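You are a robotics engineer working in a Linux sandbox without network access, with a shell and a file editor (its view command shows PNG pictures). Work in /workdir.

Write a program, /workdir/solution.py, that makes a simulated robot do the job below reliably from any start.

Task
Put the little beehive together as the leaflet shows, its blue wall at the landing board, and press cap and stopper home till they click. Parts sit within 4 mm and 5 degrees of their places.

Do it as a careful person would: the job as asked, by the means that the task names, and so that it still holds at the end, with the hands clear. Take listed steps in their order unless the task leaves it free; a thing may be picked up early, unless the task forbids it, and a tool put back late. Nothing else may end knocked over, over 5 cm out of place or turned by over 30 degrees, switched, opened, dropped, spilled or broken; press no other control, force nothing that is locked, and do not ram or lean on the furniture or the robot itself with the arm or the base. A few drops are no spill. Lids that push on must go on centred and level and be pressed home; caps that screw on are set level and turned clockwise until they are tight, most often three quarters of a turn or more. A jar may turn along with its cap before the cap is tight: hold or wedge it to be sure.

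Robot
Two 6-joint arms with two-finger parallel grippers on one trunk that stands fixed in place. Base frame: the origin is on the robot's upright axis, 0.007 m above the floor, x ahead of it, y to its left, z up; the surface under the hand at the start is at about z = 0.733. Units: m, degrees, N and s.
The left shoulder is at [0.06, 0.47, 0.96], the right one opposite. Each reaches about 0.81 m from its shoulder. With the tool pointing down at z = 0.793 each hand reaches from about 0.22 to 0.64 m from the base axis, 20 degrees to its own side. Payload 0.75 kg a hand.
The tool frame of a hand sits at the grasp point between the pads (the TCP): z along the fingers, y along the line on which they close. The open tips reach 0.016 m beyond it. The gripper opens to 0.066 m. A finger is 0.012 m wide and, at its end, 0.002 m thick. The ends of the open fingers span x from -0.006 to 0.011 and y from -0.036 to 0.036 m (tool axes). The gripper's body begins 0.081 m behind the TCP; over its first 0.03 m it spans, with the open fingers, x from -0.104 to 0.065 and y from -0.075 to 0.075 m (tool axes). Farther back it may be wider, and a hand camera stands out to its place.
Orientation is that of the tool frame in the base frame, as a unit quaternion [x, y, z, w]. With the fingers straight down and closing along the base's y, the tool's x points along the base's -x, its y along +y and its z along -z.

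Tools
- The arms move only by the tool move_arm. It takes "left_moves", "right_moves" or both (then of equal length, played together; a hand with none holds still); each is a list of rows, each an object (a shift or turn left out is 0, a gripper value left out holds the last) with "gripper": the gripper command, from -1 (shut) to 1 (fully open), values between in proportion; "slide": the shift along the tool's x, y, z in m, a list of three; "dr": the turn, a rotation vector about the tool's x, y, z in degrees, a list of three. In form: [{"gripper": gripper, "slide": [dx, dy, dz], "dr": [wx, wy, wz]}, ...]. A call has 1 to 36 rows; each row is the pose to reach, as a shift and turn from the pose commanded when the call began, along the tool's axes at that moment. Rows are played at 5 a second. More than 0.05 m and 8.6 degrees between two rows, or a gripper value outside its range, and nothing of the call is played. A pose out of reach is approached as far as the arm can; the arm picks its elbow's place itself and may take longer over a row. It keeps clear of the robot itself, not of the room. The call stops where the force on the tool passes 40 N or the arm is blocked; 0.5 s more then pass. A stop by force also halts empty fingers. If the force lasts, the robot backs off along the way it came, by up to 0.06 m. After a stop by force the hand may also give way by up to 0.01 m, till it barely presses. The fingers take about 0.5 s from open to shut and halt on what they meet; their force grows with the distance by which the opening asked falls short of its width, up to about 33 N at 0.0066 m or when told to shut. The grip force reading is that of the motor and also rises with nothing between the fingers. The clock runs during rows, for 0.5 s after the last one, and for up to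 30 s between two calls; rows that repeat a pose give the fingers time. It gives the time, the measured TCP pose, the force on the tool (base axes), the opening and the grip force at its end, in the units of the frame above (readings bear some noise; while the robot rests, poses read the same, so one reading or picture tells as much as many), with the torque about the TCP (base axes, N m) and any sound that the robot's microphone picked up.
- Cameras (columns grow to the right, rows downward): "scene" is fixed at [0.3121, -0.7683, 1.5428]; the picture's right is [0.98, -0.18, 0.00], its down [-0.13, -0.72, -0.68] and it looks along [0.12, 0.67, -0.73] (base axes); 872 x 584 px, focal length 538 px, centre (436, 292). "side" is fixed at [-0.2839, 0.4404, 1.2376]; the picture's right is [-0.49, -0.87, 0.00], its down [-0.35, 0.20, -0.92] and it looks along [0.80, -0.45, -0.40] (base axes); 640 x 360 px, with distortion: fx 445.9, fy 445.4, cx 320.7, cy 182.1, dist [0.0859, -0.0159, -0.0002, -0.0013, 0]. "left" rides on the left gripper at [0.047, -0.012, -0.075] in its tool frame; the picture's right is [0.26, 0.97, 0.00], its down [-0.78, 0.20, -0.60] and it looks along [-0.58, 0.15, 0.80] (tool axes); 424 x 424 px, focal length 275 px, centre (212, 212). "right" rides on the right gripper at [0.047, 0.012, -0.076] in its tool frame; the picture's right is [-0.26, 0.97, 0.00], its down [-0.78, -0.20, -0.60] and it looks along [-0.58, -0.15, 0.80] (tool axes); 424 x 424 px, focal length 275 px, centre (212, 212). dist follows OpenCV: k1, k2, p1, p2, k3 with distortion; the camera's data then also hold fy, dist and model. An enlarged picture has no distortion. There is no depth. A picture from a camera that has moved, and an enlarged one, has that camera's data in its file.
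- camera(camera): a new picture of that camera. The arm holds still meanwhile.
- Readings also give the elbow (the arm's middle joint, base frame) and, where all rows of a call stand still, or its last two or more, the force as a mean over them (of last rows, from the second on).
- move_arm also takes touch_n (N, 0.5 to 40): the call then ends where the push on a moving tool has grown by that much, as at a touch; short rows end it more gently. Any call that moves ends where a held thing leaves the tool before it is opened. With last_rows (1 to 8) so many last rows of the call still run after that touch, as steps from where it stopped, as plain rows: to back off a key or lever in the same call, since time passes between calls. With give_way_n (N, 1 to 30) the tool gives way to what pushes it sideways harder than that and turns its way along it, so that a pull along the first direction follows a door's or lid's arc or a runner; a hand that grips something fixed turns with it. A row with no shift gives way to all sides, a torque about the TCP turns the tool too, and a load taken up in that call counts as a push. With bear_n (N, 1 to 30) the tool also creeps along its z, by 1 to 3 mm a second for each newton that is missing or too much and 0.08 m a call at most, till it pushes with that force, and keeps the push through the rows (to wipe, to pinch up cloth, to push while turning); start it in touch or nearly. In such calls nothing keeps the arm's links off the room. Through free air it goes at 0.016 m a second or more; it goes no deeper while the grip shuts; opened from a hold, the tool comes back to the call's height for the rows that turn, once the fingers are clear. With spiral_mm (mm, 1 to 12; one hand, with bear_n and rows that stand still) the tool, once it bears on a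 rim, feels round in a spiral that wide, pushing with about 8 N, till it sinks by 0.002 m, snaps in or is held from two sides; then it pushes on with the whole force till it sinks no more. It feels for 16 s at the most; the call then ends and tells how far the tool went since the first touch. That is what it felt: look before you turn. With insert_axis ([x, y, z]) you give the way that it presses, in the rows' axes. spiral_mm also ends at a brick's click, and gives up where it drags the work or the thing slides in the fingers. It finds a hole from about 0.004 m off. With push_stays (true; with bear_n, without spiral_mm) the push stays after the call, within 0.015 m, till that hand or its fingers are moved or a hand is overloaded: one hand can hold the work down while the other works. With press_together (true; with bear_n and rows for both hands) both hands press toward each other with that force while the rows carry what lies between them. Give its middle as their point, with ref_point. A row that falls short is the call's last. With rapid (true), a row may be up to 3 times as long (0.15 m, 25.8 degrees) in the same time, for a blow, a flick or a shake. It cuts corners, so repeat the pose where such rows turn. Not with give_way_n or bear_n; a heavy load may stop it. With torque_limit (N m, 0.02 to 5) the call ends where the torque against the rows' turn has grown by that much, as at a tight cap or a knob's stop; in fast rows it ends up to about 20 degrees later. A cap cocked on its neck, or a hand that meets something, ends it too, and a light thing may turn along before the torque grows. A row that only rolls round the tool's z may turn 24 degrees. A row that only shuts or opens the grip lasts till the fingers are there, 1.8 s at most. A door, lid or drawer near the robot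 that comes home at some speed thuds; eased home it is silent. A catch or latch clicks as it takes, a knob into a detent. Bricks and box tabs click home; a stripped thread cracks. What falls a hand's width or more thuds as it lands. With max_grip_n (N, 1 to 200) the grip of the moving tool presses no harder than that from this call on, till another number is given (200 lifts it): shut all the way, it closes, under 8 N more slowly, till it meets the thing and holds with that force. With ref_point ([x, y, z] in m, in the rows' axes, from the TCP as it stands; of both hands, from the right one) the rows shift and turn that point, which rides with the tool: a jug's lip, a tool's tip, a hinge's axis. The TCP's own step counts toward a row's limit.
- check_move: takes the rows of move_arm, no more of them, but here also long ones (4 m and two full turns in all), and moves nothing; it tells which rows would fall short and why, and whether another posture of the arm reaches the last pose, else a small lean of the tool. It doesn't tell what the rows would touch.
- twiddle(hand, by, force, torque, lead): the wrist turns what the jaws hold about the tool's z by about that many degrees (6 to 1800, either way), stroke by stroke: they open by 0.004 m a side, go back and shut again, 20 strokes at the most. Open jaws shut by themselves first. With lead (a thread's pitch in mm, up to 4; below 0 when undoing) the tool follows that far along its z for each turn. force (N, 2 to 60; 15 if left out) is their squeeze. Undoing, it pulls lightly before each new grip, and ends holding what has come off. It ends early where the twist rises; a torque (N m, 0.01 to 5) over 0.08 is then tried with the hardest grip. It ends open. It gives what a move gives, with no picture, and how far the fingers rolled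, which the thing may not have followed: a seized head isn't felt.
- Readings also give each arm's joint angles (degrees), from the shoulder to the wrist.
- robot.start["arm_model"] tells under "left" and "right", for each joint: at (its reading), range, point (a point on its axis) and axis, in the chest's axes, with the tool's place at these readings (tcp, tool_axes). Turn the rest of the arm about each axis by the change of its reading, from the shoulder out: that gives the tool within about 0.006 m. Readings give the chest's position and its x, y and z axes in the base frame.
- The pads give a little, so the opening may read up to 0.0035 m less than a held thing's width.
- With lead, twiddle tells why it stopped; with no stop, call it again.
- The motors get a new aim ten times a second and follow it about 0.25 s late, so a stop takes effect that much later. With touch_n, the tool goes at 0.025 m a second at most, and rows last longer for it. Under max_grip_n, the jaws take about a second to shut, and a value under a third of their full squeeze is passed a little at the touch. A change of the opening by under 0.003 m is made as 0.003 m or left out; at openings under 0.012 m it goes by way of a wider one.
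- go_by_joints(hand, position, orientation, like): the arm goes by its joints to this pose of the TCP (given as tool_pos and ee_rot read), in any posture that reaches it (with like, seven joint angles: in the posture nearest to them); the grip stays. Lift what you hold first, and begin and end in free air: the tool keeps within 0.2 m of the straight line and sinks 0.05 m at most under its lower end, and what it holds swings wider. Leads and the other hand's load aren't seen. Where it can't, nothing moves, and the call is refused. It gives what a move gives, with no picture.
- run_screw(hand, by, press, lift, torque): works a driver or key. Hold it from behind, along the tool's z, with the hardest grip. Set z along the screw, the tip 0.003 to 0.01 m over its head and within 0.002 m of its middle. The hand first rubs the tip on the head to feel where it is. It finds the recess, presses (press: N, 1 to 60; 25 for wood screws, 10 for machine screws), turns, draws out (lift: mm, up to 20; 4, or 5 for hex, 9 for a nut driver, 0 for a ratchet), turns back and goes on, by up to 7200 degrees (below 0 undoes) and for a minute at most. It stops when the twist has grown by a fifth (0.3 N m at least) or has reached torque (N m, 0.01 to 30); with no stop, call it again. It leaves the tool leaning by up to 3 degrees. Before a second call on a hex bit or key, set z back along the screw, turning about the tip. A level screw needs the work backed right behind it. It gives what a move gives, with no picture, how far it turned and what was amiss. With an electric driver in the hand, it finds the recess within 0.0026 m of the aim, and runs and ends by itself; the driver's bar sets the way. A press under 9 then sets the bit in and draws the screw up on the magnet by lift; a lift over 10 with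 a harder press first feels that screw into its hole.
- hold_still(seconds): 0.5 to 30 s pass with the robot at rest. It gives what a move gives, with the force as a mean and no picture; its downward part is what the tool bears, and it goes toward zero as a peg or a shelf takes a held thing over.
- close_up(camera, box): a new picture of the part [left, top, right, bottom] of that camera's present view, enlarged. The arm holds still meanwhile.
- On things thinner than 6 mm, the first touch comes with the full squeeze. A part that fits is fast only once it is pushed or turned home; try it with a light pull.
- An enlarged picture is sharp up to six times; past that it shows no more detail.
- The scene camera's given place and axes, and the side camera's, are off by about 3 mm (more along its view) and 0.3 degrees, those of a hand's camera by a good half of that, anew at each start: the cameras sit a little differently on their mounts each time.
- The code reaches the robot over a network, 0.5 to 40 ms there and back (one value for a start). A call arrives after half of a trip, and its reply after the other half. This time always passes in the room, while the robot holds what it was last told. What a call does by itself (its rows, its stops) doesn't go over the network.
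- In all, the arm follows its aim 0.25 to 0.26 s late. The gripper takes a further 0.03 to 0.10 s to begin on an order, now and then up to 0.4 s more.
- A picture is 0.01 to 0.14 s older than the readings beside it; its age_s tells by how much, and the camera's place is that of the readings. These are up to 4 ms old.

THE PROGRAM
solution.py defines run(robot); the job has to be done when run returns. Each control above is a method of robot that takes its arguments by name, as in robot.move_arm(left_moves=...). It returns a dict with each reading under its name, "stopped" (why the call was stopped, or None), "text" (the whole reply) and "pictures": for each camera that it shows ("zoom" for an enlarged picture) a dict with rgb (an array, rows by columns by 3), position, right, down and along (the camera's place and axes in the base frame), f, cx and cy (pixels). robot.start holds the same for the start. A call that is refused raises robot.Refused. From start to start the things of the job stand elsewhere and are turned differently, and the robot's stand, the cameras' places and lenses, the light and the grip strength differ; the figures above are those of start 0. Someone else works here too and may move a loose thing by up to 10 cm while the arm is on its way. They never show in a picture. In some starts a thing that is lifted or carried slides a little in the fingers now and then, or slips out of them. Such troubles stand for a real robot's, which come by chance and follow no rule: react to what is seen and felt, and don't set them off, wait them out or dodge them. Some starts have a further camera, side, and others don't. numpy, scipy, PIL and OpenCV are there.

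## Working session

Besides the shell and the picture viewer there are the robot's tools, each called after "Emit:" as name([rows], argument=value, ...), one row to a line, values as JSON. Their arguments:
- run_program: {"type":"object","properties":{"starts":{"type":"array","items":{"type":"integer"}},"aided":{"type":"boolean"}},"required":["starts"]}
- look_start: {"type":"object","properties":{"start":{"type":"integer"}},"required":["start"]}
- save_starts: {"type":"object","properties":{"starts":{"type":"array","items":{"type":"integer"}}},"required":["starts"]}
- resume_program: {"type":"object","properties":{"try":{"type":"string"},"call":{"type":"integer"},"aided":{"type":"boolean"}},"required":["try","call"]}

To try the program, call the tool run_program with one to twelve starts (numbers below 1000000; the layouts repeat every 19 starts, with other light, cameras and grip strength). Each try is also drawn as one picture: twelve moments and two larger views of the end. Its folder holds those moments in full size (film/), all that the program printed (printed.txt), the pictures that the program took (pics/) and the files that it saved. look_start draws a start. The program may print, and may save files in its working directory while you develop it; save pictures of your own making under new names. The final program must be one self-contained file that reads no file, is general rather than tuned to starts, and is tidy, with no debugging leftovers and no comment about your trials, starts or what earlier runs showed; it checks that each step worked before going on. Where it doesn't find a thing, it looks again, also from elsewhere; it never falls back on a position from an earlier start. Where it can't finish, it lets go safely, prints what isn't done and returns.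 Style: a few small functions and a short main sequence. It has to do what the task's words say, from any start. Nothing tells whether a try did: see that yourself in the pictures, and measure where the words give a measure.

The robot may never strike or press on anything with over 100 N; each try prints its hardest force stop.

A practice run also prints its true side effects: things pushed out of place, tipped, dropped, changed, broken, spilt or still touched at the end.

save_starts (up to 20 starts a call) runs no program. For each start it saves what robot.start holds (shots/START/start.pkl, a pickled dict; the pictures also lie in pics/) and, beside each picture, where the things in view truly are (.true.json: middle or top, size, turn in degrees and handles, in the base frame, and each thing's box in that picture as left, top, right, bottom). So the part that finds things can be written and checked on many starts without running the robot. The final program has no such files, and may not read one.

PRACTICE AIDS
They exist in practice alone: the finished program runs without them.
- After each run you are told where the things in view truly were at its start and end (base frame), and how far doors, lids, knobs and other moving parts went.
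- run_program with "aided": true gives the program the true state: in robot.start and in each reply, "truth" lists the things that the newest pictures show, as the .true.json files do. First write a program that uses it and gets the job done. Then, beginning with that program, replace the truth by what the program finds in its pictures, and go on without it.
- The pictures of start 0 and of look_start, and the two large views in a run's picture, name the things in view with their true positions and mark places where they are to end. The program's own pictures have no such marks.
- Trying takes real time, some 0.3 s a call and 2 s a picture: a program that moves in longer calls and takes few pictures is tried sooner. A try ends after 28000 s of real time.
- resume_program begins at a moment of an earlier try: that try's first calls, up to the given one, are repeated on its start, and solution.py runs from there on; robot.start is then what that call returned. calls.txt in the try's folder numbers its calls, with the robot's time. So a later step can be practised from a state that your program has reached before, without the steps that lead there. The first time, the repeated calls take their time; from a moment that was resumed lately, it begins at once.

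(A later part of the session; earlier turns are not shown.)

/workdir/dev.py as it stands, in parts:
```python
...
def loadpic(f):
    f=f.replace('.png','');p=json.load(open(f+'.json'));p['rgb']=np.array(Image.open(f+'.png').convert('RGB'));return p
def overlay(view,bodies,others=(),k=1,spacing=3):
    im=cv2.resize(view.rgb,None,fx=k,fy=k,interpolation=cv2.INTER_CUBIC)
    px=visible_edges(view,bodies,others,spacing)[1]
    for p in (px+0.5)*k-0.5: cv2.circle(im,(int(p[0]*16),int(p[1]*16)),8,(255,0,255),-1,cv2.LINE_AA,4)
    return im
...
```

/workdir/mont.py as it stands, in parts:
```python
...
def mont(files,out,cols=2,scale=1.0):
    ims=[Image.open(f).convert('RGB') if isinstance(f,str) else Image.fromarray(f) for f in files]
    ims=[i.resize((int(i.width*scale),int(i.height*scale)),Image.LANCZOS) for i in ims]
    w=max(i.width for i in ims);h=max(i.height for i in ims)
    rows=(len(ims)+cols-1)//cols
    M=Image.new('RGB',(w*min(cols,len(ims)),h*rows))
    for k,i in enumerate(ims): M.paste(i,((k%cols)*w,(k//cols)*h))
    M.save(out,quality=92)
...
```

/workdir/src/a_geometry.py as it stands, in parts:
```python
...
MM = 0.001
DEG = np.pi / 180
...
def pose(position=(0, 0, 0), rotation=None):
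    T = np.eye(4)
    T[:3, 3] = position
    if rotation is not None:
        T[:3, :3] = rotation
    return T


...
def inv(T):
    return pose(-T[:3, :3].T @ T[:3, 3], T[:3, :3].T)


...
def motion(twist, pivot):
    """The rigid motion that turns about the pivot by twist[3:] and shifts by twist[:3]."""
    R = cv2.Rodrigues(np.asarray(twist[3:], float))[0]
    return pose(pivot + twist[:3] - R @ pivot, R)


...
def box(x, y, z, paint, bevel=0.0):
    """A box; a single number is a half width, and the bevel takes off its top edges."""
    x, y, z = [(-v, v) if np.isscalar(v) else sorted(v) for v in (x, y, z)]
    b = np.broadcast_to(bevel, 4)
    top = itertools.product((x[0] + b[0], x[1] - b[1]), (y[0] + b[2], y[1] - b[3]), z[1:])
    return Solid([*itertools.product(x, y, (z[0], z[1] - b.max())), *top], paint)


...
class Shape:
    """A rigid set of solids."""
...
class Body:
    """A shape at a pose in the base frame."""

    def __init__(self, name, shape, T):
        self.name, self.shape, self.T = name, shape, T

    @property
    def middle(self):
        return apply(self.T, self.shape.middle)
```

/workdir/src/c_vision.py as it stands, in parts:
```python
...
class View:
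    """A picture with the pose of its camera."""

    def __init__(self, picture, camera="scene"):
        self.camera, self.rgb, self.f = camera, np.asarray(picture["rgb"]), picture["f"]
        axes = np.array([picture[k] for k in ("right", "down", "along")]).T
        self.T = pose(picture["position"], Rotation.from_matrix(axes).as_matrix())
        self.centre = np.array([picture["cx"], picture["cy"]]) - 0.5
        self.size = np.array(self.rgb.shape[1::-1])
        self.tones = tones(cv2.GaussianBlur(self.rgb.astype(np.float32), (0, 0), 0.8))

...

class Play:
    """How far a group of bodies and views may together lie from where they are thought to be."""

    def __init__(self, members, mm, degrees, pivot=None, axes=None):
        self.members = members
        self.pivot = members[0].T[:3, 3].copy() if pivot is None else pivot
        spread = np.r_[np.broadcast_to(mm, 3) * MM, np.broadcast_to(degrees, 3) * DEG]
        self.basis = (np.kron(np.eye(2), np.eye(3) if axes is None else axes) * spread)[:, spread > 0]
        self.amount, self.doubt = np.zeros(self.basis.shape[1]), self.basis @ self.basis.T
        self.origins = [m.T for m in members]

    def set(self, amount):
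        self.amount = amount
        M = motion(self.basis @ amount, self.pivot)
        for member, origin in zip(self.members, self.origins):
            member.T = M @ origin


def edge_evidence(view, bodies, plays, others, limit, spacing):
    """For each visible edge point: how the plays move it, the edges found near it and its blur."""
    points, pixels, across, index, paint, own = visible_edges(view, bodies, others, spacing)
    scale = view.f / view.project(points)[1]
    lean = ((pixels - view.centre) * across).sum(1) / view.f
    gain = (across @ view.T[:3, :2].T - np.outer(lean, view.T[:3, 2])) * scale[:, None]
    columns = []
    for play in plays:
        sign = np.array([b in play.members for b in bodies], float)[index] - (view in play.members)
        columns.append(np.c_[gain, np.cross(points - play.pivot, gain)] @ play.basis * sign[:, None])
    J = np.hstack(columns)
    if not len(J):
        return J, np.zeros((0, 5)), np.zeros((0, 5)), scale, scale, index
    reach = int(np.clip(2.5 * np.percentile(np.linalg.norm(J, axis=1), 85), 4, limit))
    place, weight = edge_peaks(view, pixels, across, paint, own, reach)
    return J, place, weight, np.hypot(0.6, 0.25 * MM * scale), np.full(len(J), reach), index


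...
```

```bash
cd /workdir && cat src/e_arm.py && cat tr.py mont.py calib.py
```

```text
# ---------------------------------------------------------------- one arm

class Arm:
    """Moves one hand to true poses, allowing for joint friction and for the errors of the readings."""

    LOCAL = np.r_[[0.6 * MM] * 3, [0.2 * DEG] * 3] ** 2
    PRIOR = np.r_[np.array([0.5, 0.8, 0.8, 1.5, 1.5, 1.2, 0.4, 0.4, 0.4, 0.4, 0.7, 0.3, 0.3, 0.3, 0.15, 0.15]) * DEG,
                  [6 * MM] * 3, [0.6 * MM] * 3] ** 2

    def __init__(self, robot, side):
        start = robot.start
        self.robot, self.side = robot, side
        self.shoulder = start["chest position"] + np.array(start["arm_model"][side]["point"][1]) @ start["chest axes"]
        self.errors, self.covariance = np.zeros(28), np.diag(np.r_[self.LOCAL, self.PRIOR])
        self.lag = np.outer([-1, 1], [0.08, 0.7, 0.3, 0.15, 0.15, 0.05]) * DEG
        self.falling = np.zeros(6, int)
        self.held, self.hold = None, None
        self.note(start)
        self.aim = self.read
        view = View(start["pictures"][side])
        fit([view], [Body("fingers", OPEN_FINGERS, self.read)], [Play([view], 2, 0.2)], limits=(18, 9, 4), spacing=3)
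        self.mount = inv(self.read) @ view.T

    def note(self, reply):
        self.read = pose(reply[self.side + "_tool_pos"], Rotation.from_quat(reply[self.side + "_ee_rot"]).as_matrix())
        self.q = backward(self.shoulder, self.read)
        self.gap = reply[self.side + "_finger_gap"] / MM
        self.force = np.array(reply[self.side + "_wrist_force"])
        self.T = nudged(self.read, self.effects(self.q) @ self.errors)
        if self.held:
            self.held.T = self.T @ self.hold

    def effects(self, q):
        """How each kind of error moves the tool: a local one, joint zeros and gains, base and tool."""
        T, J = forward(self.shoulder, q)[0], jacobian(self.shoulder, q)
        lean = np.vstack([np.cross(np.eye(3), T[:3, 3] - self.shoulder).T, np.eye(3)])
        tool = np.kron(np.eye(2), T[:3, :3])
        return np.hstack([np.eye(6), J, J * (q - [0, 0.5, 1.2, 0, 1.2, 0]), lean[:, :2], tool[:, 3:5],
                          np.eye(6)[:, :3], tool[:, :3]])

    def doubt(self):
        """How far off the hand may be, in millimetres and degrees."""
        A = self.effects(self.q)
        spread = np.sqrt(np.diag(A @ self.covariance @ A.T))
        return spread[:3].max() / MM, spread[3:].max() / DEG

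    def learn(self, T, doubt):
        """Takes in a true pose of the hand that was seen in its camera."""
        A = self.effects(self.q)
        miss = offset(self.T, T)
        total = A @ self.covariance @ A.T + doubt + np.diag(self.LOCAL) / 10
        surprise = miss @ np.linalg.solve(total, miss) / 12
        if surprise > 1:
            self.covariance[:6, :6] += total * (surprise - 1)
            total = total * surprise
        gain = self.covariance @ A.T @ np.linalg.inv(total)
        self.errors += gain @ miss
        self.covariance -= gain @ total @ gain.T
        self.T = nudged(self.read, A @ self.errors)

    def joints_for(self, T):
        """The joint readings at which the hand truly has this pose."""
        q = backward(self.shoulder, T)
        for _ in range(2):
            q = backward(self.shoulder, nudged(T, -self.effects(q) @ self.errors))
        return q

    def send(self, aims, gap=None):
        """Plays commanded poses; gives the text of the replies."""
        text = ""
        for first in range(0, len(aims), 36):
            chunk = aims[first:first + 36]
            rows = [{"slide": D[:3, 3].tolist(), "dr": (rotvec(D[:3, :3]) / DEG).tolist()} for D in inv(self.aim) @ chunk]
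            if gap is not None:
                rows[0]["gripper"] = float(np.clip(gap / 33 - 1, -1, 1))
            reply = self.robot.move_arm(**{self.side + "_moves": rows})
            self.aim, text = chunk[-1], text + reply["text"]
            self.note(reply)
            if reply["stopped"]:
                self.aim = self.read
                raise Trouble(f"the {self.side} arm stopped: {reply['stopped']}")
        return text

    def follow(self, postures, gap=None, free=True):
        """Goes through joint postures, each joint led by the lag that its friction causes."""
        before, was_falling, aims = self.q, self.falling, [self.aim]
        mark = self.q if free else self.wanted
        for q in postures:
            moves = np.abs(q - mark) > 0.04 * DEG
            self.falling, mark = np.where(moves, q < mark, self.falling), np.where(moves, q, mark)
            ordered = np.clip(q - self.lag[self.falling, range(6)], LIMITS[0] + DEG, LIMITS[1])
            aims += line(aims[-1], forward(self.shoulder, ordered)[0], 48, 8.3)
        self.wanted = mark
        text = self.send(np.array(aims[1:]), gap)
        way = np.abs(self.q - before).max() / DEG
        keep = np.exp(-way / 40)
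        self.errors[:6] *= keep
        self.covariance[:6] *= keep
        self.covariance[:, :6] *= keep
        self.covariance[:6, :6] += np.diag(self.LOCAL) * (1 - keep ** 2)
        if free:
            change = self.q - ordered - self.lag[self.falling, range(6)]
            self.lag[self.falling, range(6)] += change * (1 if way > 3 else 0.8)
            self.lag[1 - self.falling, range(6)] += change * ((way > 12) | (self.falling == was_falling)) * 0.8
            self.lag = np.sort(self.lag, axis=0)
        return text

    def glide(self, T, step=15, gap=None, free=True):
        """Moves in a straight line, by so many millimetres a row."""
        return self.follow([self.joints_for(P) for P in line(self.T, T, step, 5)], gap, free)

    def settle(self, T, points, slack=(0.5, 0.5, 1.5), tries=8):
        """Creeps up on a pose till these points of the tool frame lie within the slack (mm, base axes)."""
        slack, goal = np.array(slack) * MM, apply(T, points)
        for attempt in range(tries + 1):
            now = apply(self.T, points)
            miss = (goal - now) / slack
            if np.linalg.norm(miss, axis=1).max() < 1 + 0.08 * attempt or attempt == tries:
                break
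            J = jacobian(self.shoulder, self.q)
            rows = np.vstack([(J[:3] + np.cross(J[3:].T, p - self.T[:3, 3]).T) / slack[:, None] for p in now])
            rows = np.vstack([rows / np.sqrt(len(now)), J[3:] / (0.6 * DEG)])
            want = np.r_[miss.ravel() / np.sqrt(len(now)), offset(self.T, T)[3:] / (0.6 * DEG)]
            self.follow([self.q + self.fewest_joints(rows, want)])
        return np.linalg.norm(miss, axis=1).max()

    def fewest_joints(self, rows, want):
        """The joint step that best meets rows @ step = want, given that each joint that moves scatters."""
        best, scatter = (np.inf, None), (rows ** 2).sum(0) * (0.05 * DEG) ** 2
        for used in map(np.array, list(itertools.product((False, True), repeat=6))[1:]):
            A, step = rows[:, used], np.zeros(6)
            step[used] = np.linalg.solve(A.T @ A + np.eye(used.sum()) / (6 * DEG) ** 2, A.T @ want)
            turned = used & ((step < 0) != self.falling)
            cost = ((rows @ step - want) ** 2).sum() + scatter[used].sum() + 2 * scatter[turned].sum()
            best = min(best, (cost, step), key=lambda option: option[0])
        return best[1]

    def grip(self, gap):
        self.send(np.array([self.aim] * 2), gap)

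    def bodies(self):
        """The arm as solids that hide things from the cameras."""
        _, elbow, wrist = forward(self.shoulder, self.q)
        waist = about("z", self.q[0])
        return [*(Body("finger", FINGERS[s], self.T @ shift(y=s * self.gap / 2)) for s in (-1, 1)),
                Body("palm", PALM, self.T),
                Body("forearm", LINK, pose(elbow, waist @ about("y", self.q[1] + self.q[2]))),
                Body("upper arm", LINK, pose(self.shoulder, waist @ about("y", self.q[1] + CRANK)))]

    def balls(self, postures=None, gap=None):
        """Balls that cover the arm and its load."""
        hand = hand_balls(self.gap if gap is None else gap)
        if self.held:
            hand = np.vstack([hand, placed(self.hold, self.held.shape.balls)])
        return arm_balls(self.shoulder, backward(self.shoulder, self.T[None]) if postures is None else postures, hand)
import json,glob,sys
def things(n):
    out={}
    for f in sorted(glob.glob(f'shots/{n}/pics/*.true.json')):
        for t in json.load(open(f))['things']:
            out[(t['name'],tuple(t.get('centre',t.get('top'))))]=t
    return list(out.values())
if __name__=='__main__':
    import collections
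    D=collections.defaultdict(list)
    for n in range(19):
        for t in things(n): D[t['name']].append((n,t))
    for k,v in D.items():
        print(k,v[0][1]['size'], [x for x in v[0][1] if x not in('name','centre','size','yaw','tilt','foot_top_z','box')])
        if k in('comb frame','end wall','white back wall'): continue
        print('  '+' | '.join(f"{n}:{t['centre'][0]:.2f},{t['centre'][1]:.2f},{t['centre'][2]:.3f} {t['yaw']:.0f}"+(f" t{t['tilt']}" if t['tilt'] else '') for n,t in v))
import sys
from PIL import Image
def mont(files,out,cols=2,scale=1.0):
    ims=[Image.open(f).convert('RGB') if isinstance(f,str) else Image.fromarray(f) for f in files]
    ims=[i.resize((int(i.width*scale),int(i.height*scale)),Image.LANCZOS) for i in ims]
    w=max(i.width for i in ims);h=max(i.height for i in ims)
    rows=(len(ims)+cols-1)//cols
    M=Image.new('RGB',(w*min(cols,len(ims)),h*rows))
    for k,i in enumerate(ims): M.paste(i,((k%cols)*w,(k//cols)*h))
    M.save(out,quality=92)
if __name__=='__main__':
    mont(sys.argv[4:],sys.argv[1],int(sys.argv[2]),float(sys.argv[3]))
from dev import *
from scipy.spatial import cKDTree
from types import SimpleNamespace as NS
def calibrate(fn,P,items,fixed=(),iters=(12,8,6,4,4),minsup=0.15):
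    """items: list of (view, T_body, others); refines view poses and params"""
    P={k:v+0.0137 if k not in fixed else v for k,v in P.items()}; keys=[k for k in P if k not in fixed]
    for it,reach in enumerate(iters):
        S=fn(NS(**P)); tree=cKDTree(S.edges[:,:3]); D=[]
        for k in keys:
            S2=fn(NS(**{**P,k:P[k]+0.004}))
            key=lambda e:np.c_[e[:,:3],(e[:,6:9]+e[:,9:12])*0.01]
            d,i=cKDTree(key(S2.edges)).query(key(S.edges)); dd=(S2.edges[i,:3]-S.edges[:,:3])
            dd-=S.edges[:,3:6]*(dd*S.edges[:,3:6]).sum(1,keepdims=True); dd/=0.004; dd[np.linalg.norm(dd,axis=1)>0.01]=0
            D.append(dd)
        D=np.array(D); n=len(keys); data=[]; sups=[]
        for v,T,oth in items:
            b=Body('b',S,T)
            s=fit([v],[b],[Play([v],3,1,pivot=b.middle)],oth,limits=(10,5))[b][0]; sups.append(s)
            if s<minsup: continue
            pts,px,ac,idx,paint,own=visible_edges(v,[b],oth,3)
            if len(pts)<20: continue
            sc=v.f/v.project(pts)[1]; lean=((px-v.centre)*ac).sum(1)/v.f
            g=(ac@v.T[:3,:2].T-np.outer(lean,v.T[:3,2]))*sc[:,None]
            i=tree.query(apply(inv(T),pts))[1]
            A=(D[:,i]*(g@T[:3,:3])).sum(2).T; B=np.c_[g*3e-3,np.cross(pts-b.middle,g)*0.02]
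            data.append((A,B,*edge_peaks(v,px,ac,paint,own,reach),sc*MM))
        x=np.zeros(n); ys=[np.zeros(6) for _ in data]
        for wd in np.geomspace(reach/3,0.8,10):
            H=np.eye(n)/9; r=np.zeros(n); back=[]
            for (A,B,pl,w,sc),y in zip(data,ys):
                m=(A@x+B@y)[:,None]-pl; sh=w*np.exp(-0.5*(m/wd)**2); sh/=(sh.sum(1,keepdims=True)+0.1)*wd**2*5
                W=sh.sum(1); t=(sh*pl).sum(1); C=np.linalg.inv((B.T*W)@B+np.eye(6)); AB=(A.T*W)@B
                H+=(A.T*W)@A-AB@C@AB.T; r+=A.T@t-AB@C@(B.T@t); back.append((C,AB,B.T@t))
            x=np.linalg.solve(H,r); ys=[C@(bt-AB.T@x) for C,AB,bt in back]
        for k,d in zip(keys,x): P[k]+=d
    sd=np.sqrt(np.diag(np.linalg.inv(H)))
    print(fn.__name__,len(data),'/',len(items),'sup %.2f'%np.median(sups),' '.join(f'{k}={P[k]:.1f}'+(f'(~{s:.1f})' if s>0.25 else '') for k,s in zip(keys,sd)))
    return fn(NS(**P))
def gather(names,truth,shape,place=None,pick=0,scene=True,full=False,hand=True):
    items=[]
    def P(TT):
        t=[t for t in TT if t['name']==truth][pick]
        return place(t) if place else truepose(t,shape)
    for n in (4,3) if hand else ():
        TT,log=pickle.load(open(f'runs/005_start{n}/log.pkl','rb'))
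        for e in log:
            if e['name'] not in names: continue
            T=P(TT)
            if T is None: continue
            b=Body('b',shape,T); v=View(e['full']); z=View(e['zoom'])
            fit([v],[b],[Play([v,z],6,3,pivot=np.array(e['reply'][e['hand']+'_tool_pos']))],limits=(60,30,12,5))
            items.append((z,T,[]))
            if full: items.append((v,T,[]))
    for n in (1,8,11) if scene else ():
        TT,Z=pickle.load(open(f'runs/003_start{n}/z.pkl','rb'))
        for name,p in Z:
            if name in names:
                T=P(TT)
                if T is None: continue
                v=View(p); b=Body('b',shape,T); fit([v],[b],[Play([v],6,0.7,pivot=b.middle)],limits=(80,30,12,5)); items.append((v,T,[]))
    return items
```

View /workdir/start0/pics/000_scene.png

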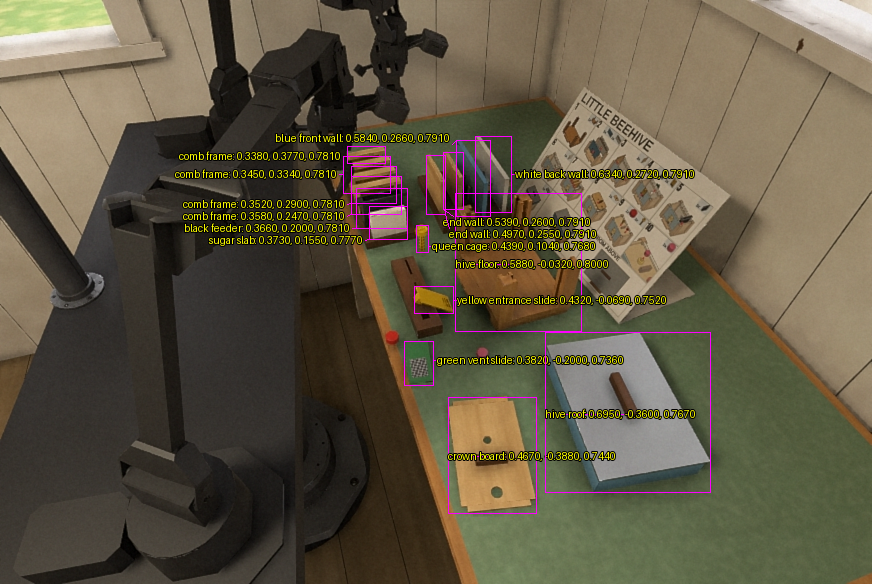

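```bash
cd /workdir && python3 tr.py && ls v | head -50 && ls shots/0 shots/0/pics && cat shots/0/pics/*scene.true.json | head -c 1500
```

```text
hive floor [0.23, 0.181, 0.135] []
  0:0.59,-0.03,0.800 -81 | 1:0.60,0.24,0.816 -86 | 2:0.55,-0.33,0.807 78 | 3:0.56,-0.09,0.811 -106 | 4:0.51,-0.07,0.800 -86 | 5:0.61,-0.16,0.806 -77 | 6:0.58,-0.17,0.809 -14 | 7:0.61,-0.08,0.805 -87 | 8:0.63,-0.10,0.804 -95 | 9:0.52,-0.21,0.805 -109 | 10:0.58,-0.21,0.812 81 | 11:0.59,-0.09,0.807 -127 | 12:0.58,-0.12,0.804 -85 | 13:0.60,-0.05,0.805 110 | 14:0.69,-0.15,0.810 179 | 15:0.60,-0.16,0.815 -105 | 16:0.65,-0.14,0.805 -78 | 17:0.57,-0.06,0.817 96 | 18:0.62,-0.07,0.814 -80
blue front wall [0.185, 0.026, 0.105] []
  0:0.58,0.27,0.791 -83 | 1:0.57,0.51,0.807 -70 | 2:0.63,-0.02,0.798 -88 | 3:0.66,0.18,0.802 -95 | 4:0.56,0.21,0.791 -78 | 5:0.67,0.11,0.797 -118 | 6:0.65,0.10,0.800 -121 | 7:0.60,0.18,0.796 -82 | 8:0.66,0.18,0.795 -93 | 9:0.62,0.02,0.796 -109 | 10:0.63,0.10,0.803 -100 | 11:0.77,0.12,0.798 -123 | 12:0.63,0.18,0.795 -74 | 13:0.56,0.24,0.796 -84 | 14:0.73,0.14,0.801 -89 | 15:0.69,0.10,0.806 -120 | 16:0.64,0.17,0.796 -86 | 17:0.58,0.24,0.808 -106 | 18:0.62,0.27,0.805 -70
white back wall [0.185, 0.026, 0.105] []
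end wall [0.109, 0.01, 0.105] []
yellow entrance slide [0.044, 0.018, 0.08] []
  0:0.43,-0.07,0.752 -85 t53 | 1:0.38,-0.02,0.752 63 t77 | 2:0.34,-0.40,0.742 160 t77 | 3:0.41,-0.11,0.746 157 t77 | 4:0.40,-0.14,0.735 97 t77 | 5:0.42,-0.31,0.747 -129 t90 | 6:0.33,-0.06,0.745 154 t77 | 7:0.38,0.05,0.740 -63 t77 | 8:0.39,-0.21,0.740 -158 t77 | 9:0.38,-0.17,0.740 -24 t77 | 10:0.35,-0.24,0.763 92 t53 | 11:0.41,-0.21,0.748 126 t90 | 12:0.55,-0.31,0.739 -59 t77 | 13:0.43,-0.01,0.741 -170 t77 | 14:0.57,-0.33,0.745 131 t77 | 15:0.36,-0.02,0.750 -57 t77 | 16:0.48,-0.06,0.741 112 t77 | 17:0.32,0.10,0.753 98 t77 | 18:0.37,0.03,0.766 30 t53
green vent slide [0.044, 0.018, 0.08] []
  0:0.38,-0.20,0.736 178 t77 | 1:0.48,0.09,0.752 -163 t77 | 2:0.41,-0.27,0.742 -98 t77 | 3:0.33,-0.03,0.789 -98 t3 | 4:0.33,-0.23,0.735 148 t77 | 5:0.33,-0.13,0.757 62 t53 | 6:0.43,-0.07,0.760 -95 t53 | 7:0.51,-0.20,0.753 -143 t90 | 8:0.35,-0.08,0.740 -117 t77 | 9:0.35,-0.35,0.740 48 t77 | 10:0.43,-0.04,0.748 50 t77 | 11:0.53,0.05,0.743 96 t77 | 12:0.44,-0.04,0.739 -67 t77 | 13:0.36,-0.21,0.741 95 t77 | 14:0.51,-0.11,0.751 -100 t90 | 15:0.54,-0.40,0.750 89 t77 | 16:0.49,-0.19,0.741 39 t77 | 17:0.44,-0.11,0.753 15 t77 | 18:0.44,0.06,0.750 43 t77
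comb frame [0.019, 0.113, 0.085] []
black feeder [0.024, 0.113, 0.085] []
  0:0.37,0.20,0.781 -81 | 1:0.36,0.36,0.797 -70 | 2:0.39,0.01,0.788 -95 | 3:0.56,0.42,0.786 -48 | 4:0.34,0.17,0.781 -86 | 5:0.47,0.35,0.781 -136 | 6:0.41,0.12,0.790 -105 | 7:0.42,0.17,0.786 -82 | 8:0.40,0.08,0.785 -96 | 9:0.67,0.21,0.780 108 | 10:0.43,0.09,0.793 -84 | 11:0.57,0.18,0.788 -126 | 12:0.38,0.10,0.785 -103 | 13:0.37,0.41,0.780 147 | 14:0.52,0.12,0.791 -102 | 15:0.47,0.08,0.796 -104 | 16:0.43,0.13,0.786 -99 | 17:0.35,0.21,0.798 -90 | 18:0.41,0.18,0.795 -80
sugar slab [0.015, 0.078, 0.076] []
  0:0.37,0.15,0.777 -81 | 1:0.38,0.32,0.793 -70 | 2:0.39,-0.04,0.783 -95 | 3:0.43,0.11,0.787 -104 | 4:0.34,0.13,0.776 -86 | 5:0.41,0.05,0.782 -102 | 6:0.40,0.07,0.785 -105 | 7:0.42,0.13,0.781 -82 | 8:0.40,0.04,0.781 -96 | 9:0.38,-0.02,0.781 -101 | 10:0.44,0.04,0.789 -84 | 11:0.54,0.14,0.784 -126 | 12:0.37,0.06,0.780 -103 | 13:0.38,0.08,0.781 -82 | 14:0.51,0.07,0.786 -102 | 15:0.46,0.04,0.791 -104 | 16:0.42,0.09,0.781 -99 | 17:0.35,0.17,0.794 -90 | 18:0.42,0.14,0.791 -80
crown board [0.19, 0.114, 0.023] []
  0:0.47,-0.39,0.744 -94 | 1:0.47,-0.20,0.760 -97 | 2:0.34,-0.58,0.751 -98 | 3:0.29,-0.35,0.755 -103 | 4:0.36,-0.41,0.744 -90 | 5:0.36,-0.56,0.750 -94 | 6:0.32,-0.47,0.753 -105 | 7:0.46,-0.41,0.749 -80 | 8:0.43,-0.41,0.748 -79 | 9:0.28,-0.44,0.749 -102 | 10:0.42,-0.48,0.756 -111 | 11:0.24,-0.26,0.751 -115 | 12:0.34,-0.40,0.748 -93 | 13:0.43,-0.39,0.749 -96 | 14:0.49,-0.55,0.754 98 | 15:0.34,-0.46,0.759 -103 | 16:0.39,-0.42,0.749 -82 | 17:0.47,-0.37,0.761 -92 | 18:0.49,-0.39,0.758 -68
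queen cage [0.026, 0.026, 0.07] []
  0:0.44,0.10,0.768 11 | 1:0.46,0.18,0.784 165 | 2:0.47,-0.15,0.774 105 | 3:0.28,-0.21,0.778 87 | 4:0.66,-0.13,0.767 139 | 5:0.44,-0.17,0.773 110 | 6:0.30,-0.19,0.776 -14 | 7:0.47,-0.10,0.772 -143 | 8:0.47,-0.16,0.772 -70 | 9:0.25,-0.17,0.772 6 | 10:0.42,-0.29,0.780 41 | 11:0.38,0.04,0.775 149 | 12:0.38,-0.25,0.771 40 | 13:0.59,-0.26,0.772 -78 | 14:0.50,-0.20,0.777 1 | 15:0.61,-0.34,0.782 -74 | 16:0.48,0.02,0.772 -8 | 17:0.36,-0.12,0.791 -87 | 18:0.37,-0.03,0.782 -132
hive roof [0.252, 0.176, 0.068] []
  0:0.69,-0.36,0.767 -91 | 1:0.65,-0.07,0.783 -77 | 2:0.53,-0.67,0.773 -103 | 3:0.52,-0.39,0.777 -131 | 4:0.59,-0.43,0.766 169 | 5:0.58,-0.52,0.772 -110 | 6:0.51,-0.50,0.775 -94 | 7:0.67,-0.40,0.771 -75 | 8:0.65,-0.39,0.771 -70 | 9:0.50,-0.49,0.771 -100 | 10:0.62,-0.50,0.779 -89 | 11:0.41,-0.39,0.774 -139 | 12:0.60,-0.51,0.770 12 | 13:0.64,-0.44,0.771 95 | 14:0.72,-0.46,0.776 -96 | 15:0.56,-0.56,0.781 -14 | 16:0.60,-0.45,0.771 -82 | 17:0.68,-0.37,0.784 -177 | 18:0.77,-0.42,0.781 -103
a.jpg
b.jpg
hands.pkl
it_f.pkl
it_w.pkl
sc0.jpg
sc1.jpg
sc2.jpg
sc3.jpg
sc4.jpg
shots/0:
pics
start.pkl

shots/0/pics:
000_left.json
000_left.png
000_left.true.json
000_right.json
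000_right.png
000_right.true.json
000_scene.json
000_scene.png
000_scene.true.json
000_side.json
000_side.png
000_side.true.json
{"time_s": 0.0, "things": [{"name": "hive floor", "centre": [0.588, -0.032, 0.8], "size": [0.23, 0.181, 0.135], "yaw": -81.0, "tilt": 0, "foot_top_z": [0.733, 0.868], "box": [455, 193, 581, 331]}, {"name": "blue front wall", "centre": [0.584, 0.266, 0.791], "size": [0.185, 0.026, 0.105], "yaw": -83.0, "tilt": 0, "foot_top_z": [0.739, 0.844], "box": [456, 140, 490, 216]}, {"name": "white back wall", "centre": [0.634, 0.272, 0.791], "size": [0.185, 0.026, 0.105], "yaw": -83.0, "tilt": 0, "foot_top_z": [0.739, 0.844], "box": [475, 136, 511, 212]}, {"name": "end wall", "centre": [0.539, 0.26, 0.791], "size": [0.109, 0.01, 0.105], "yaw": -83.0, "tilt": 0, "foot_top_z": [0.739, 0.844], "box": [443, 152, 463, 209]}, {"name": "end wall", "centre": [0.497, 0.255, 0.791], "size": [0.109, 0.01, 0.105], "yaw": -83.0, "tilt": 0, "foot_top_z": [0.739, 0.844], "box": [426, 155, 445, 214]}, {"name": "yellow entrance slide", "centre": [0.432, -0.069, 0.752], "size": [0.044, 0.018, 0.08], "yaw": -85.0, "tilt": 53, "foot_top_z": [0.721, 0.782], "box": [414, 286, 453, 313]}, {"name": "green vent slide", "centre": [0.382, -0.2, 0.736], "size": [0.044, 0.018, 0.08], "yaw": 178.0, "tilt": 77, "foot_top_z": [0.719, 0.754], "box": [404, 341, 433, 385]}, {"name": "comb frame", "centre": [0.338, 0.377, 0.781], "size": [0.019, 0.113, 0.085], "yaw": -81.0, "tilt": 0, "foot_top_z": [0.739, 0.824], "box": [347, 146, 385, 163]}, {"name": "comb frame", "centre": [0.345, 0.334, 0.781], "size": [0.019, 0.113, 
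```

```bash
cd /workdir
head -c 2500 runs/004_start4/printed.txt; ls runs/004_start4; python3 -c "
from dev import *
TT,log=pickle.load(open('runs/005_start4/log.pkl','rb'))
e=log[3]
for k in ('full','zoom'): print({a:b for a,b in e[k].items() if a!='rgb'})
print([e['name'] for e in log])
TT,Z=pickle.load(open('runs/003_start8/z.pkl','rb'))
for n,p in Z[:2]: print(n,{a:b for a,b in p.items() if a!='rgb'})
print([n for n,p in Z])
"
```

```text
clock: 1.2
left_tool_pos: [0.4039, 0.2376, 1.0135]
left_ee_rot: [0.002, 1.0, 0.004, -0.005]
left_wrist_force: [0.4, -0.2, 1.1]
left_ft_torque: [0.1, -0.06, -0.01]
left_finger_gap: 0.0661
left_grasp_force: 0.1
left_joint angles: [34.0, 11.7, 0.0, 83.7, 0.0, 85.4, 33.7]
left_elbow: [0.1589, 0.4029, 1.242]
right_tool_pos: [0.4652, -0.173, 0.9318]
right_ee_rot: [-0.029, 1.0, -0.004, -0.005]
right_wrist_force: [1.8, 0.7, 2.5]
right_ft_torque: [-0.14, 0.1, 0.01]
right_finger_gap: 0.0661
right_grasp_force: 0.0
right_joint angles: [36.2, 32.0, 0.0, 67.9, 0.1, 80.9, 32.9]
right_elbow: [0.229, -0.346, 1.183]
chest position: [0.0002, 0.0, 0.9598]
chest axes: [[1.0, 0.0, 0.0], [0.0, 1.0, 0.0], [0.0, 0.0, 1.0]] []
[ 0.4641672  -0.17024179  0.855     ] 0.7937965393066406
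cam 0.3378908634185791
zoom 0.25685882568359375
clock: 3.4
left_tool_pos: [0.4039, 0.2376, 1.0135]
left_ee_rot: [0.002, 1.0, 0.004, -0.005]
left_wrist_force: [1.6, -1.0, 0.9]
left_ft_torque: [0.09, -0.03, 0.01]
left_finger_gap: 0.0661
left_grasp_force: 0.1
left_joint angles: [34.0, 11.7, 0.0, 83.7, 0.0, 85.4, 33.7]
left_elbow: [0.1589, 0.4029, 1.242]
right_tool_pos: [0.4633, -0.1716, 0.8525]
right_ee_rot: [-0.033, 0.999, -0.004, -0.004]
right_wrist_force: [0.9, 0.3, 2.8]
right_ft_torque: [-0.07, 0.17, -0.04]
right_finger_gap: 0.0661
right_grasp_force: 0.0
right_joint angles: [36.5, 36.5, 0.0, 75.7, 0.0, 68.4, 32.7]
right_elbow: [0.2419, -0.3349, 1.166]
right joints allow a turn about the tool's z of: [140.0, -200.0]
chest position: [0.0002, 0.0, 0.9598]
chest axes: [[1.0, 0.0, 0.0], [0.0, 1.0, 0.0], [0.0, 0.0, 1.0]] []
1.165851354598999
(4.3, None, [0.4637, -0.1726, 0.8511], [-0.033, 0.999, -0.005, -0.003], [-1.4, -1.8, 5.5], 0.0277) []
(7.6, None, [0.457, -0.2146, 0.8507], [-0.065, 0.998, 0.006, -0.007], [5.2, 11.8, 5.6], 0.0277) []
(9.7, None, [0.4592, -0.2419, 0.8686], [-0.042, 0.999, -0.014, -0.029], [1.4, 2.0, -9.9], 0.0284) []
(11.9, None, [0.464, -0.2394, 0.8517], [-0.051, 0.999, -0.006, -0.009], [-1.0, -0.5, 5.9], 0.0281) []
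(13.4, None, [0.4635, -0.2392, 0.8517], [-0.053, 0.998, -0.006, -0.011], [-3.8, -1.6, -0.4], 0.0661) []
(14.9, None, [0.464, -0.2409, 0.9352], [-0.038, 0.999, -0.01, -0.019], [0.0, 0.0, -4.1], 0.0661) []
(16.1, None, [0.3345, 0.222, 0.8862], [-0.036, 0.999, 0.005, -0.004], [2.8, -1.8, 0.6], 0.0661) []
(18.7, None, [0.3342, 0.2216, 0.8098], [-0.036, 0.999, 0.003, -0.004], [0.0, -1.0, 2.4], 0.04) []
(19.6, None, [0.3343, 0.2218, 0.8094], [-0.036, 0.999, 0.003, -0.004], [0.6, 0calls.txt
film
film.png
pics
printed.txt
solution.py
{'position': array([ 0.46, -0.63,  0.96]), 'right': array([-0.95, -0.27,  0.16]), 'down': array([0.04, 0.42, 0.91]), 'along': array([-0.32,  0.87, -0.39]), 'f': 275.1, 'cx': 212.0, 'cy': 212.0, 'age_s': 0.14}
{'position': array([ 0.46, -0.63,  0.96]), 'right': array([-0.95, -0.27,  0.16]), 'down': array([0.04, 0.42, 0.91]), 'along': array([-0.32,  0.87, -0.39]), 'f': 530.3, 'cx': 212.0, 'cy': 397.0, 'age_s': 0.117}
['crown board', 'crown board', 'crown board', 'crown board', 'green vent slide', 'green vent slide', 'green vent slide', 'green vent slide', 'hive floor', 'hive floor', 'hive floor', 'hive floor', 'hive floor', 'hive floor', 'hive floor', 'hive floor', 'hive floor', 'hive floor', 'hive floor', 'hive floor', 'hive floor', 'hive floor', 'hive floor', 'hive floor', 'hive floor', 'hive floor', 'hive floor', 'hive floor', 'hive floor', 'hive floor', 'hive roof', 'hive roof', 'hive roof', 'hive roof', 'queen cage', 'queen cage', 'queen cage', 'queen cage', 'yellow entrance slide', 'yellow entrance slide', 'yellow entrance slide', 'yellow entrance slide', 'black feeder', 'black feeder', 'black feeder', 'blue front wall', 'blue front wall', 'blue front wall', 'blue front wall', 'blue front wall', 'blue front wall', 'blue front wall', 'blue front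 wall', 'comb frame', 'comb frame', 'comb frame', 'end wall', 'end wall', 'end wall', 'hive floor', 'hive floor', 'hive floor', 'hive floor', 'hive floor', 'hive floor', 'hive floor', 'hive floor', 'hive floor', 'hive floor', 'hive floor', 'hive floor', 'hive floor', 'hive floor', 'sugar slab', 'sugar slab', 'sugar slab']
hive floor {'position': array([ 0.35, -0.9 ,  1.45]), 'right': array([ 0.99, -0.17,  0.  ]), 'down': array([-0.11, -0.63, -0.77]), 'along': array([ 0.13,  0.76, -0.64]), 'f': 1910.3, 'cx': 180.3, 'cy': 356.7, 'age_s': 0.114}
blue front wall {'position': array([ 0.35, -0.9 ,  1.45]), 'right': array([ 0.99, -0.17,  0.  ]), 'down': array([-0.11, -0.63, -0.77]), 'along': array([ 0.13,  0.76, -0.64]), 'f': 3464.7, 'cx': 101.1, 'cy': 870.3, 'age_s': 0.121}
['hive floor', 'blue front wall', 'yellow entrance slide', 'green vent slide', 'comb frame', 'black feeder', 'crown board', 'queen cage', 'hive roof']
```

```bash
cd /workdir && rm -f v/a.jpg && python3 mont.py v/a.jpg 2 0.9 shots/{5,15,14,18}/pics/000_scene.png
```

```text
(no output)
```

View /workdir/v/a.jpg

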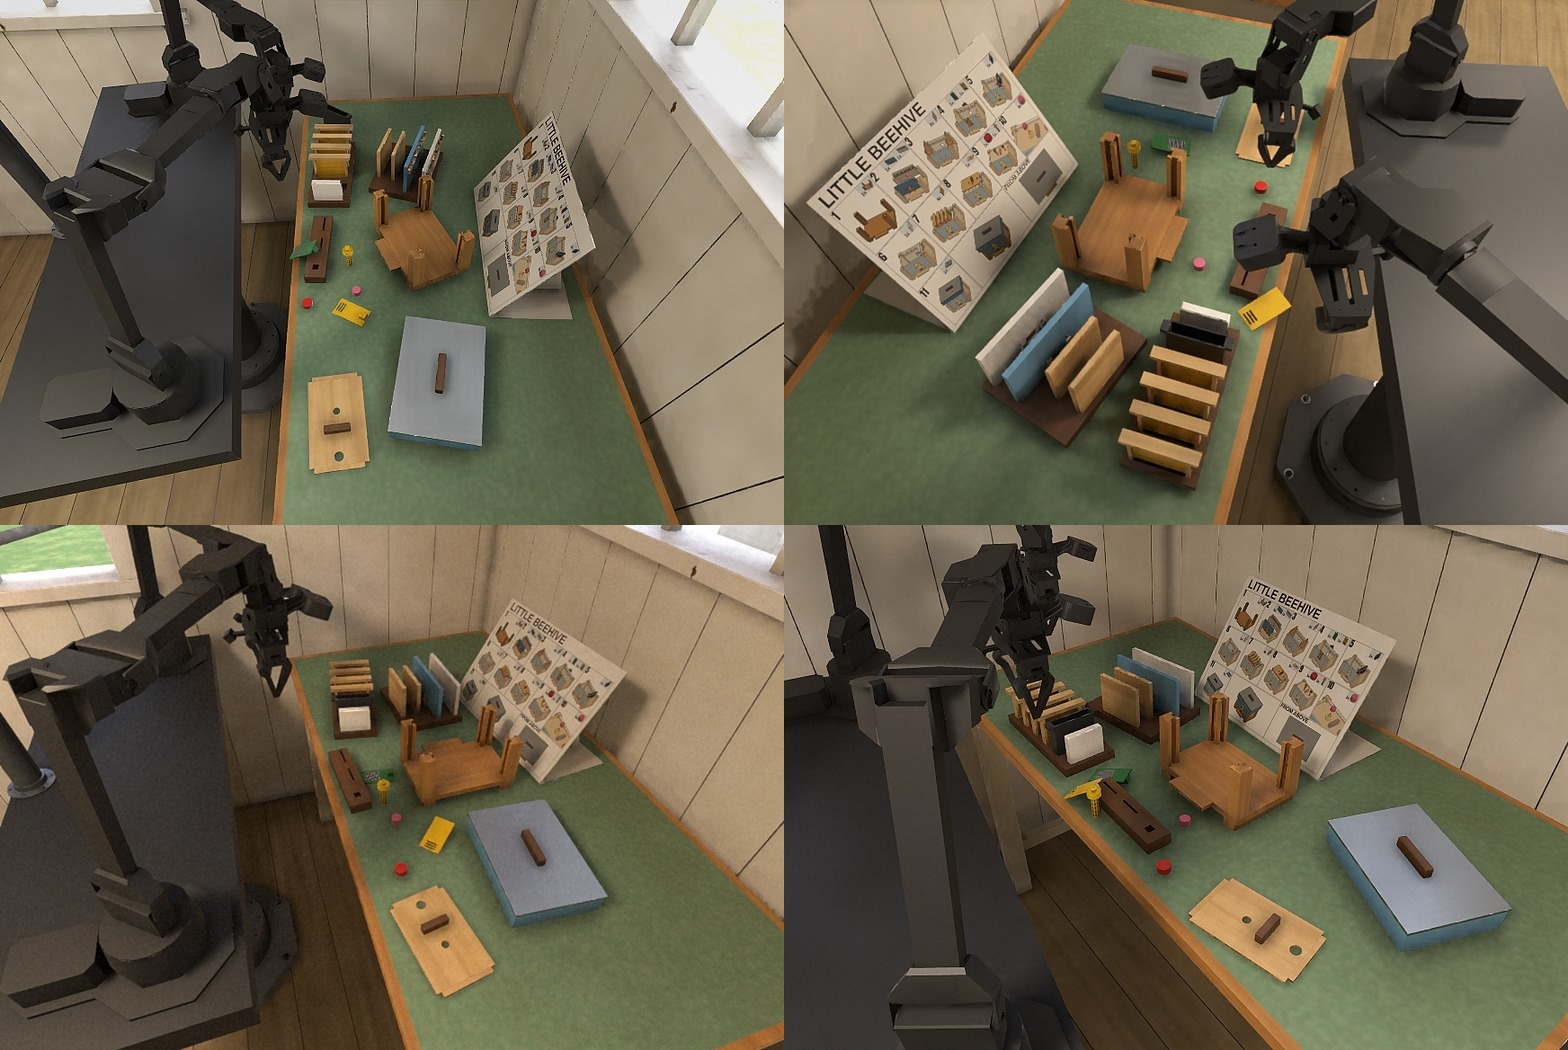

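```bash
cd /workdir && tail -n 14 runs/004_start4/printed.txt | cut -c1-200; tail -n 22 runs/004_start4/solution.py; cat exp/fric.py | head -30
```

```text
chest position: [0.0002, 0.0, 0.9598]
chest axes: [[1.0, 0.0, 0.0], [0.0, 1.0, 0.0], [0.0, 0.0, 1.0]] []
1.165851354598999
(4.3, None, [0.4637, -0.1726, 0.8511], [-0.033, 0.999, -0.005, -0.003], [-1.4, -1.8, 5.5], 0.0277) []
(7.6, None, [0.457, -0.2146, 0.8507], [-0.065, 0.998, 0.006, -0.007], [5.2, 11.8, 5.6], 0.0277) []
(9.7, None, [0.4592, -0.2419, 0.8686], [-0.042, 0.999, -0.014, -0.029], [1.4, 2.0, -9.9], 0.0284) []
(11.9, None, [0.464, -0.2394, 0.8517], [-0.051, 0.999, -0.006, -0.009], [-1.0, -0.5, 5.9], 0.0281) []
(13.4, None, [0.4635, -0.2392, 0.8517], [-0.053, 0.998, -0.006, -0.011], [-3.8, -1.6, -0.4], 0.0661) []
(14.9, None, [0.464, -0.2409, 0.9352], [-0.038, 0.999, -0.01, -0.019], [0.0, 0.0, -4.1], 0.0661) []
(16.1, None, [0.3345, 0.222, 0.8862], [-0.036, 0.999, 0.005, -0.004], [2.8, -1.8, 0.6], 0.0661) []
(18.7, None, [0.3342, 0.2216, 0.8098], [-0.036, 0.999, 0.003, -0.004], [0.0, -1.0, 2.4], 0.04) []
(19.6, None, [0.3343, 0.2218, 0.8094], [-0.036, 0.999, 0.003, -0.004], [0.6, 0.0, 4.0], 0.014) []
(21.9, None, [0.3532, 0.2181, 0.8114], [-0.031, 0.999, 0.003, -0.004], [-8.2, 4.4, 12.9], 0.0131) []
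left hand would fall short: row 1 (row 1: joint 2 at its end (1 is at the shoulder); short by 0.375 m and 0.0 degrees; no clear posture reaches the last pose from here)
    post=c+Rz.apply([0.101,-0.050,0.055])
    R=down(f['yaw']+90)
    t=time.time()
    r=robot.go_by_joints(hand='right',position=list(post+[0,0,0.08]),orientation=list(R.as_quat())); show(r,full=True); print(post,time.time()-t)
    t=time.time(); robot.camera(camera='right'); print('cam',time.time()-t)
    t=time.time(); robot.close_up(camera='right',box=[140,130,280,270]); print('zoom',time.time()-t)
    t=time.time(); r=robot.move_arm(right_moves=[{'slide':[0,0,0.01*k]} for k in range(1,9)]); show(r,full=True); print(time.time()-t)
    r=robot.move_arm(right_moves=[{'gripper':-1}]); show(r)
    r=robot.move_arm(right_moves=[{'slide':[0,-0.005*k,0]} for k in range(1,15)]); show(r)
    r=robot.move_arm(right_moves=[{'slide':[0,0,-0.005*k]} for k in range(1,9)]); show(r)
    robot.camera(camera='scene')
    r=robot.move_arm(right_moves=[{'slide':[0,0,0.005*k]} for k in range(1,9)]); show(r)
    r=robot.move_arm(right_moves=[{'gripper':1}]); show(r)
    r=robot.move_arm(right_moves=[{'slide':[0,0,-0.02*k]} for k in range(1,6)]); show(r)
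    e=T['comb frame']; c=np.array(e['centre'])+[0,0,0.03]
    R=down(e['yaw']+90)
    r=robot.go_by_joints(hand='left',position=list(c+[0,0,0.08]),orientation=list(R.as_quat())); show(r,'left')
    r=robot.move_arm(left_moves=[{'gripper':0.2,'slide':[0,0,0.01*k]} for k in range(0,9)]); show(r,'left')
    r=robot.move_arm(left_moves=[{'gripper':-1}]); show(r,'left')
    r=robot.move_arm(left_moves=[{'slide':[-0.003*k,0,0]} for k in range(1,10)]); show(r,'left')
    robot.camera(camera='left')
    print(robot.check_move(left_moves=[{'slide':[-0.6,0,-0.2]}])['text'])
import pickle
SH={'left':np.array([0.06,0.47,0.96]),'right':np.array([0.06,-0.47,0.96])}
def rd(r,h): return pose(r[h+'_tool_pos'],Rotation.from_quat(r[h+'_ee_rot']).as_matrix())
def run(robot):
    s=robot.start; TT=s['truth']; log=[]; pics=[]
    tz=TT[0]['foot_top_z'][0]; h='right'; aim=rd(s,h); sc=View(s['pictures']['scene'])
    def go(T,tag,n=1,g=None,**kw):
        nonlocal aim
        qa,qb=backward(SH[h],aim),backward(SH[h],T)
        while True:
            P=forward(SH[h],np.linspace(qa,qb,n+1))[0]
            if all(a<45 and b<8 for a,b in map(apart,P[:-1],P[1:])): break
            n+=1
        P=P[1:]
        for k in range(0,n,36):
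            rows=[inv(aim)@p for p in P[k:k+36]]
            r=robot.move_arm(**{h+'_moves':[{'slide':D[:3,3].tolist(),'dr':(rotvec(D[:3,:3])/DEG).tolist(),**({} if g is None else {'gripper':g})} for D in rows]},**kw)
            aim=P[k:k+36][-1]
        r.pop('truth',0); log.append((tag,aim,r))
        return r
    def hold(t,tag):
        r=robot.hold_still(seconds=t); r.pop('truth',0); log.append((tag,aim,r)); return r
    p=np.array([0.48,-0.25,0.92]); d=unit(p-sc.T[:3,3]); z=unit(np.array([0.3,0,-1.0])-d*(d@[0.3,0,-1.0])); R=np.c_[np.cross(d,z),d,z]
    for a,g in ((0,1),(90,1),(45,1),(-45,1),(-90,1),(-90,-0.5),(90,-0.5),(90,-1)):
        r=go(pose(p,R)@turn('z',a),'pic',g=g); r=hold(1,'pic')
        o=[rd(r,h),r[h+'_finger_gap'],robot.camera(camera=h)['pictures'][h]]
        for back,w in ((0.1,110),(0.035,50)):
            u,v=sc.project(p-back*z)[0]; v=max(v,w+1); o.append(robot.close_up(camera='scene',box=[int(u-w*1.49),int(v-w),int(u+w*1.49),int(v+w)])['pictures']['zoom'])
        pics.append(o)
    T0=pose([0.55,-0.25,0.96])@turn('z',20)@turn('y',155); q0=backward(SH[h],T0)
```

```bash
cd /workdir && mkdir -p old && mv t[0-9]*.py old/ && python3 - <<'E'
import re
s=open('src/c_vision.py').read()
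a=s.index('class Play:'); b=s.index('def edge_evidence')
s=s[:a]+'''def spread(mm, degrees, frame=None):
    """Independent shifts and turns along the axes of a frame, as the columns of a matrix."""
    sizes = np.r_[np.broadcast_to(mm, 3) * MM, np.broadcast_to(degrees, 3) * DEG]
    return (np.kron(np.eye(2), np.eye(3) if frame is None else frame[:3, :3]) * sizes)[:, sizes > 0]


class Play:
    """How far a group of bodies and views may together lie from where they are thought to be."""

    def __init__(self, members, basis, pivot=None):
        self.members, self.basis = members, basis
        self.pivot = members[0].T[:3, 3].copy() if pivot is None else pivot
        self.amount, self.doubt = np.zeros(basis.shape[1]), basis @ basis.T

    def set(self, amount):
        M = motion(self.basis @ amount, self.pivot) @ inv(motion(self.basis @ self.amount, self.pivot))
        self.amount = amount
        for member in self.members:
            member.T = M @ member.T


'''+s[b:]
s=s.replace('''    def __init__(self, picture, camera="scene"):
        self.camera, self.rgb, self.f = camera, np.asarray(picture["rgb"]), picture["f"]
        axes = np.array([picture[k] for k in ("right", "down", "along")]).T
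        self.T = pose(picture["position"], Rotation.from_matrix(axes).as_matrix())
''','''    def __init__(self, picture, T=None):
        self.rgb, self.f = np.asarray(picture["rgb"]), picture["f"]
        axes = np.array([picture[k] for k in ("right", "down", "along")]).T
        self.T = pose(picture["position"], Rotation.from_matrix(axes).as_matrix()) if T is None else T
''')
open('src/c_vision.py','w').write(s)
s=open('src/a_geometry.py').read()
s=s.replace('''    """A shape at a pose in the base frame."""

    def __init__(self, name, shape, T):
        self.name, self.shape, self.T = name, shape, T
''','''    """A shape at a pose in the base frame; its base is the body or the arm that bears it."""

    def __init__(self, name, shape, T, base=None):
        self.name, self.shape, self.T, self.base = name, shape, T, base
''')
open('src/a_geometry.py','w').write(s)
s=open('calib.py').read()
s=s.replace('Play([v],3,1,pivot=b.middle)','Play([v],spread(3,1),b.middle)').replace('Play([v,z],6,3,pivot=','Play([v,z],spread(6,3),pivot=').replace('Play([v],6,0.7,pivot=','Play([v],spread(6,0.7),pivot=')
open('calib.py','w').write(s)
E
cat > t1.py <<'E'
from dev import *
ims=[]
for n in (5,15):
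    v=View(loadpic(f'shots/{n}/pics/000_scene.png'))
    B=[Body('t',Shape([box((-180,160),620,(815,835),'oak')]),np.eye(4))]
    ims.append(overlay(v,B))
mont(ims,'v/a.jpg',2,0.8)
E
rm v/a.jpg; python3 t1.py
```

```text
(no output)
```

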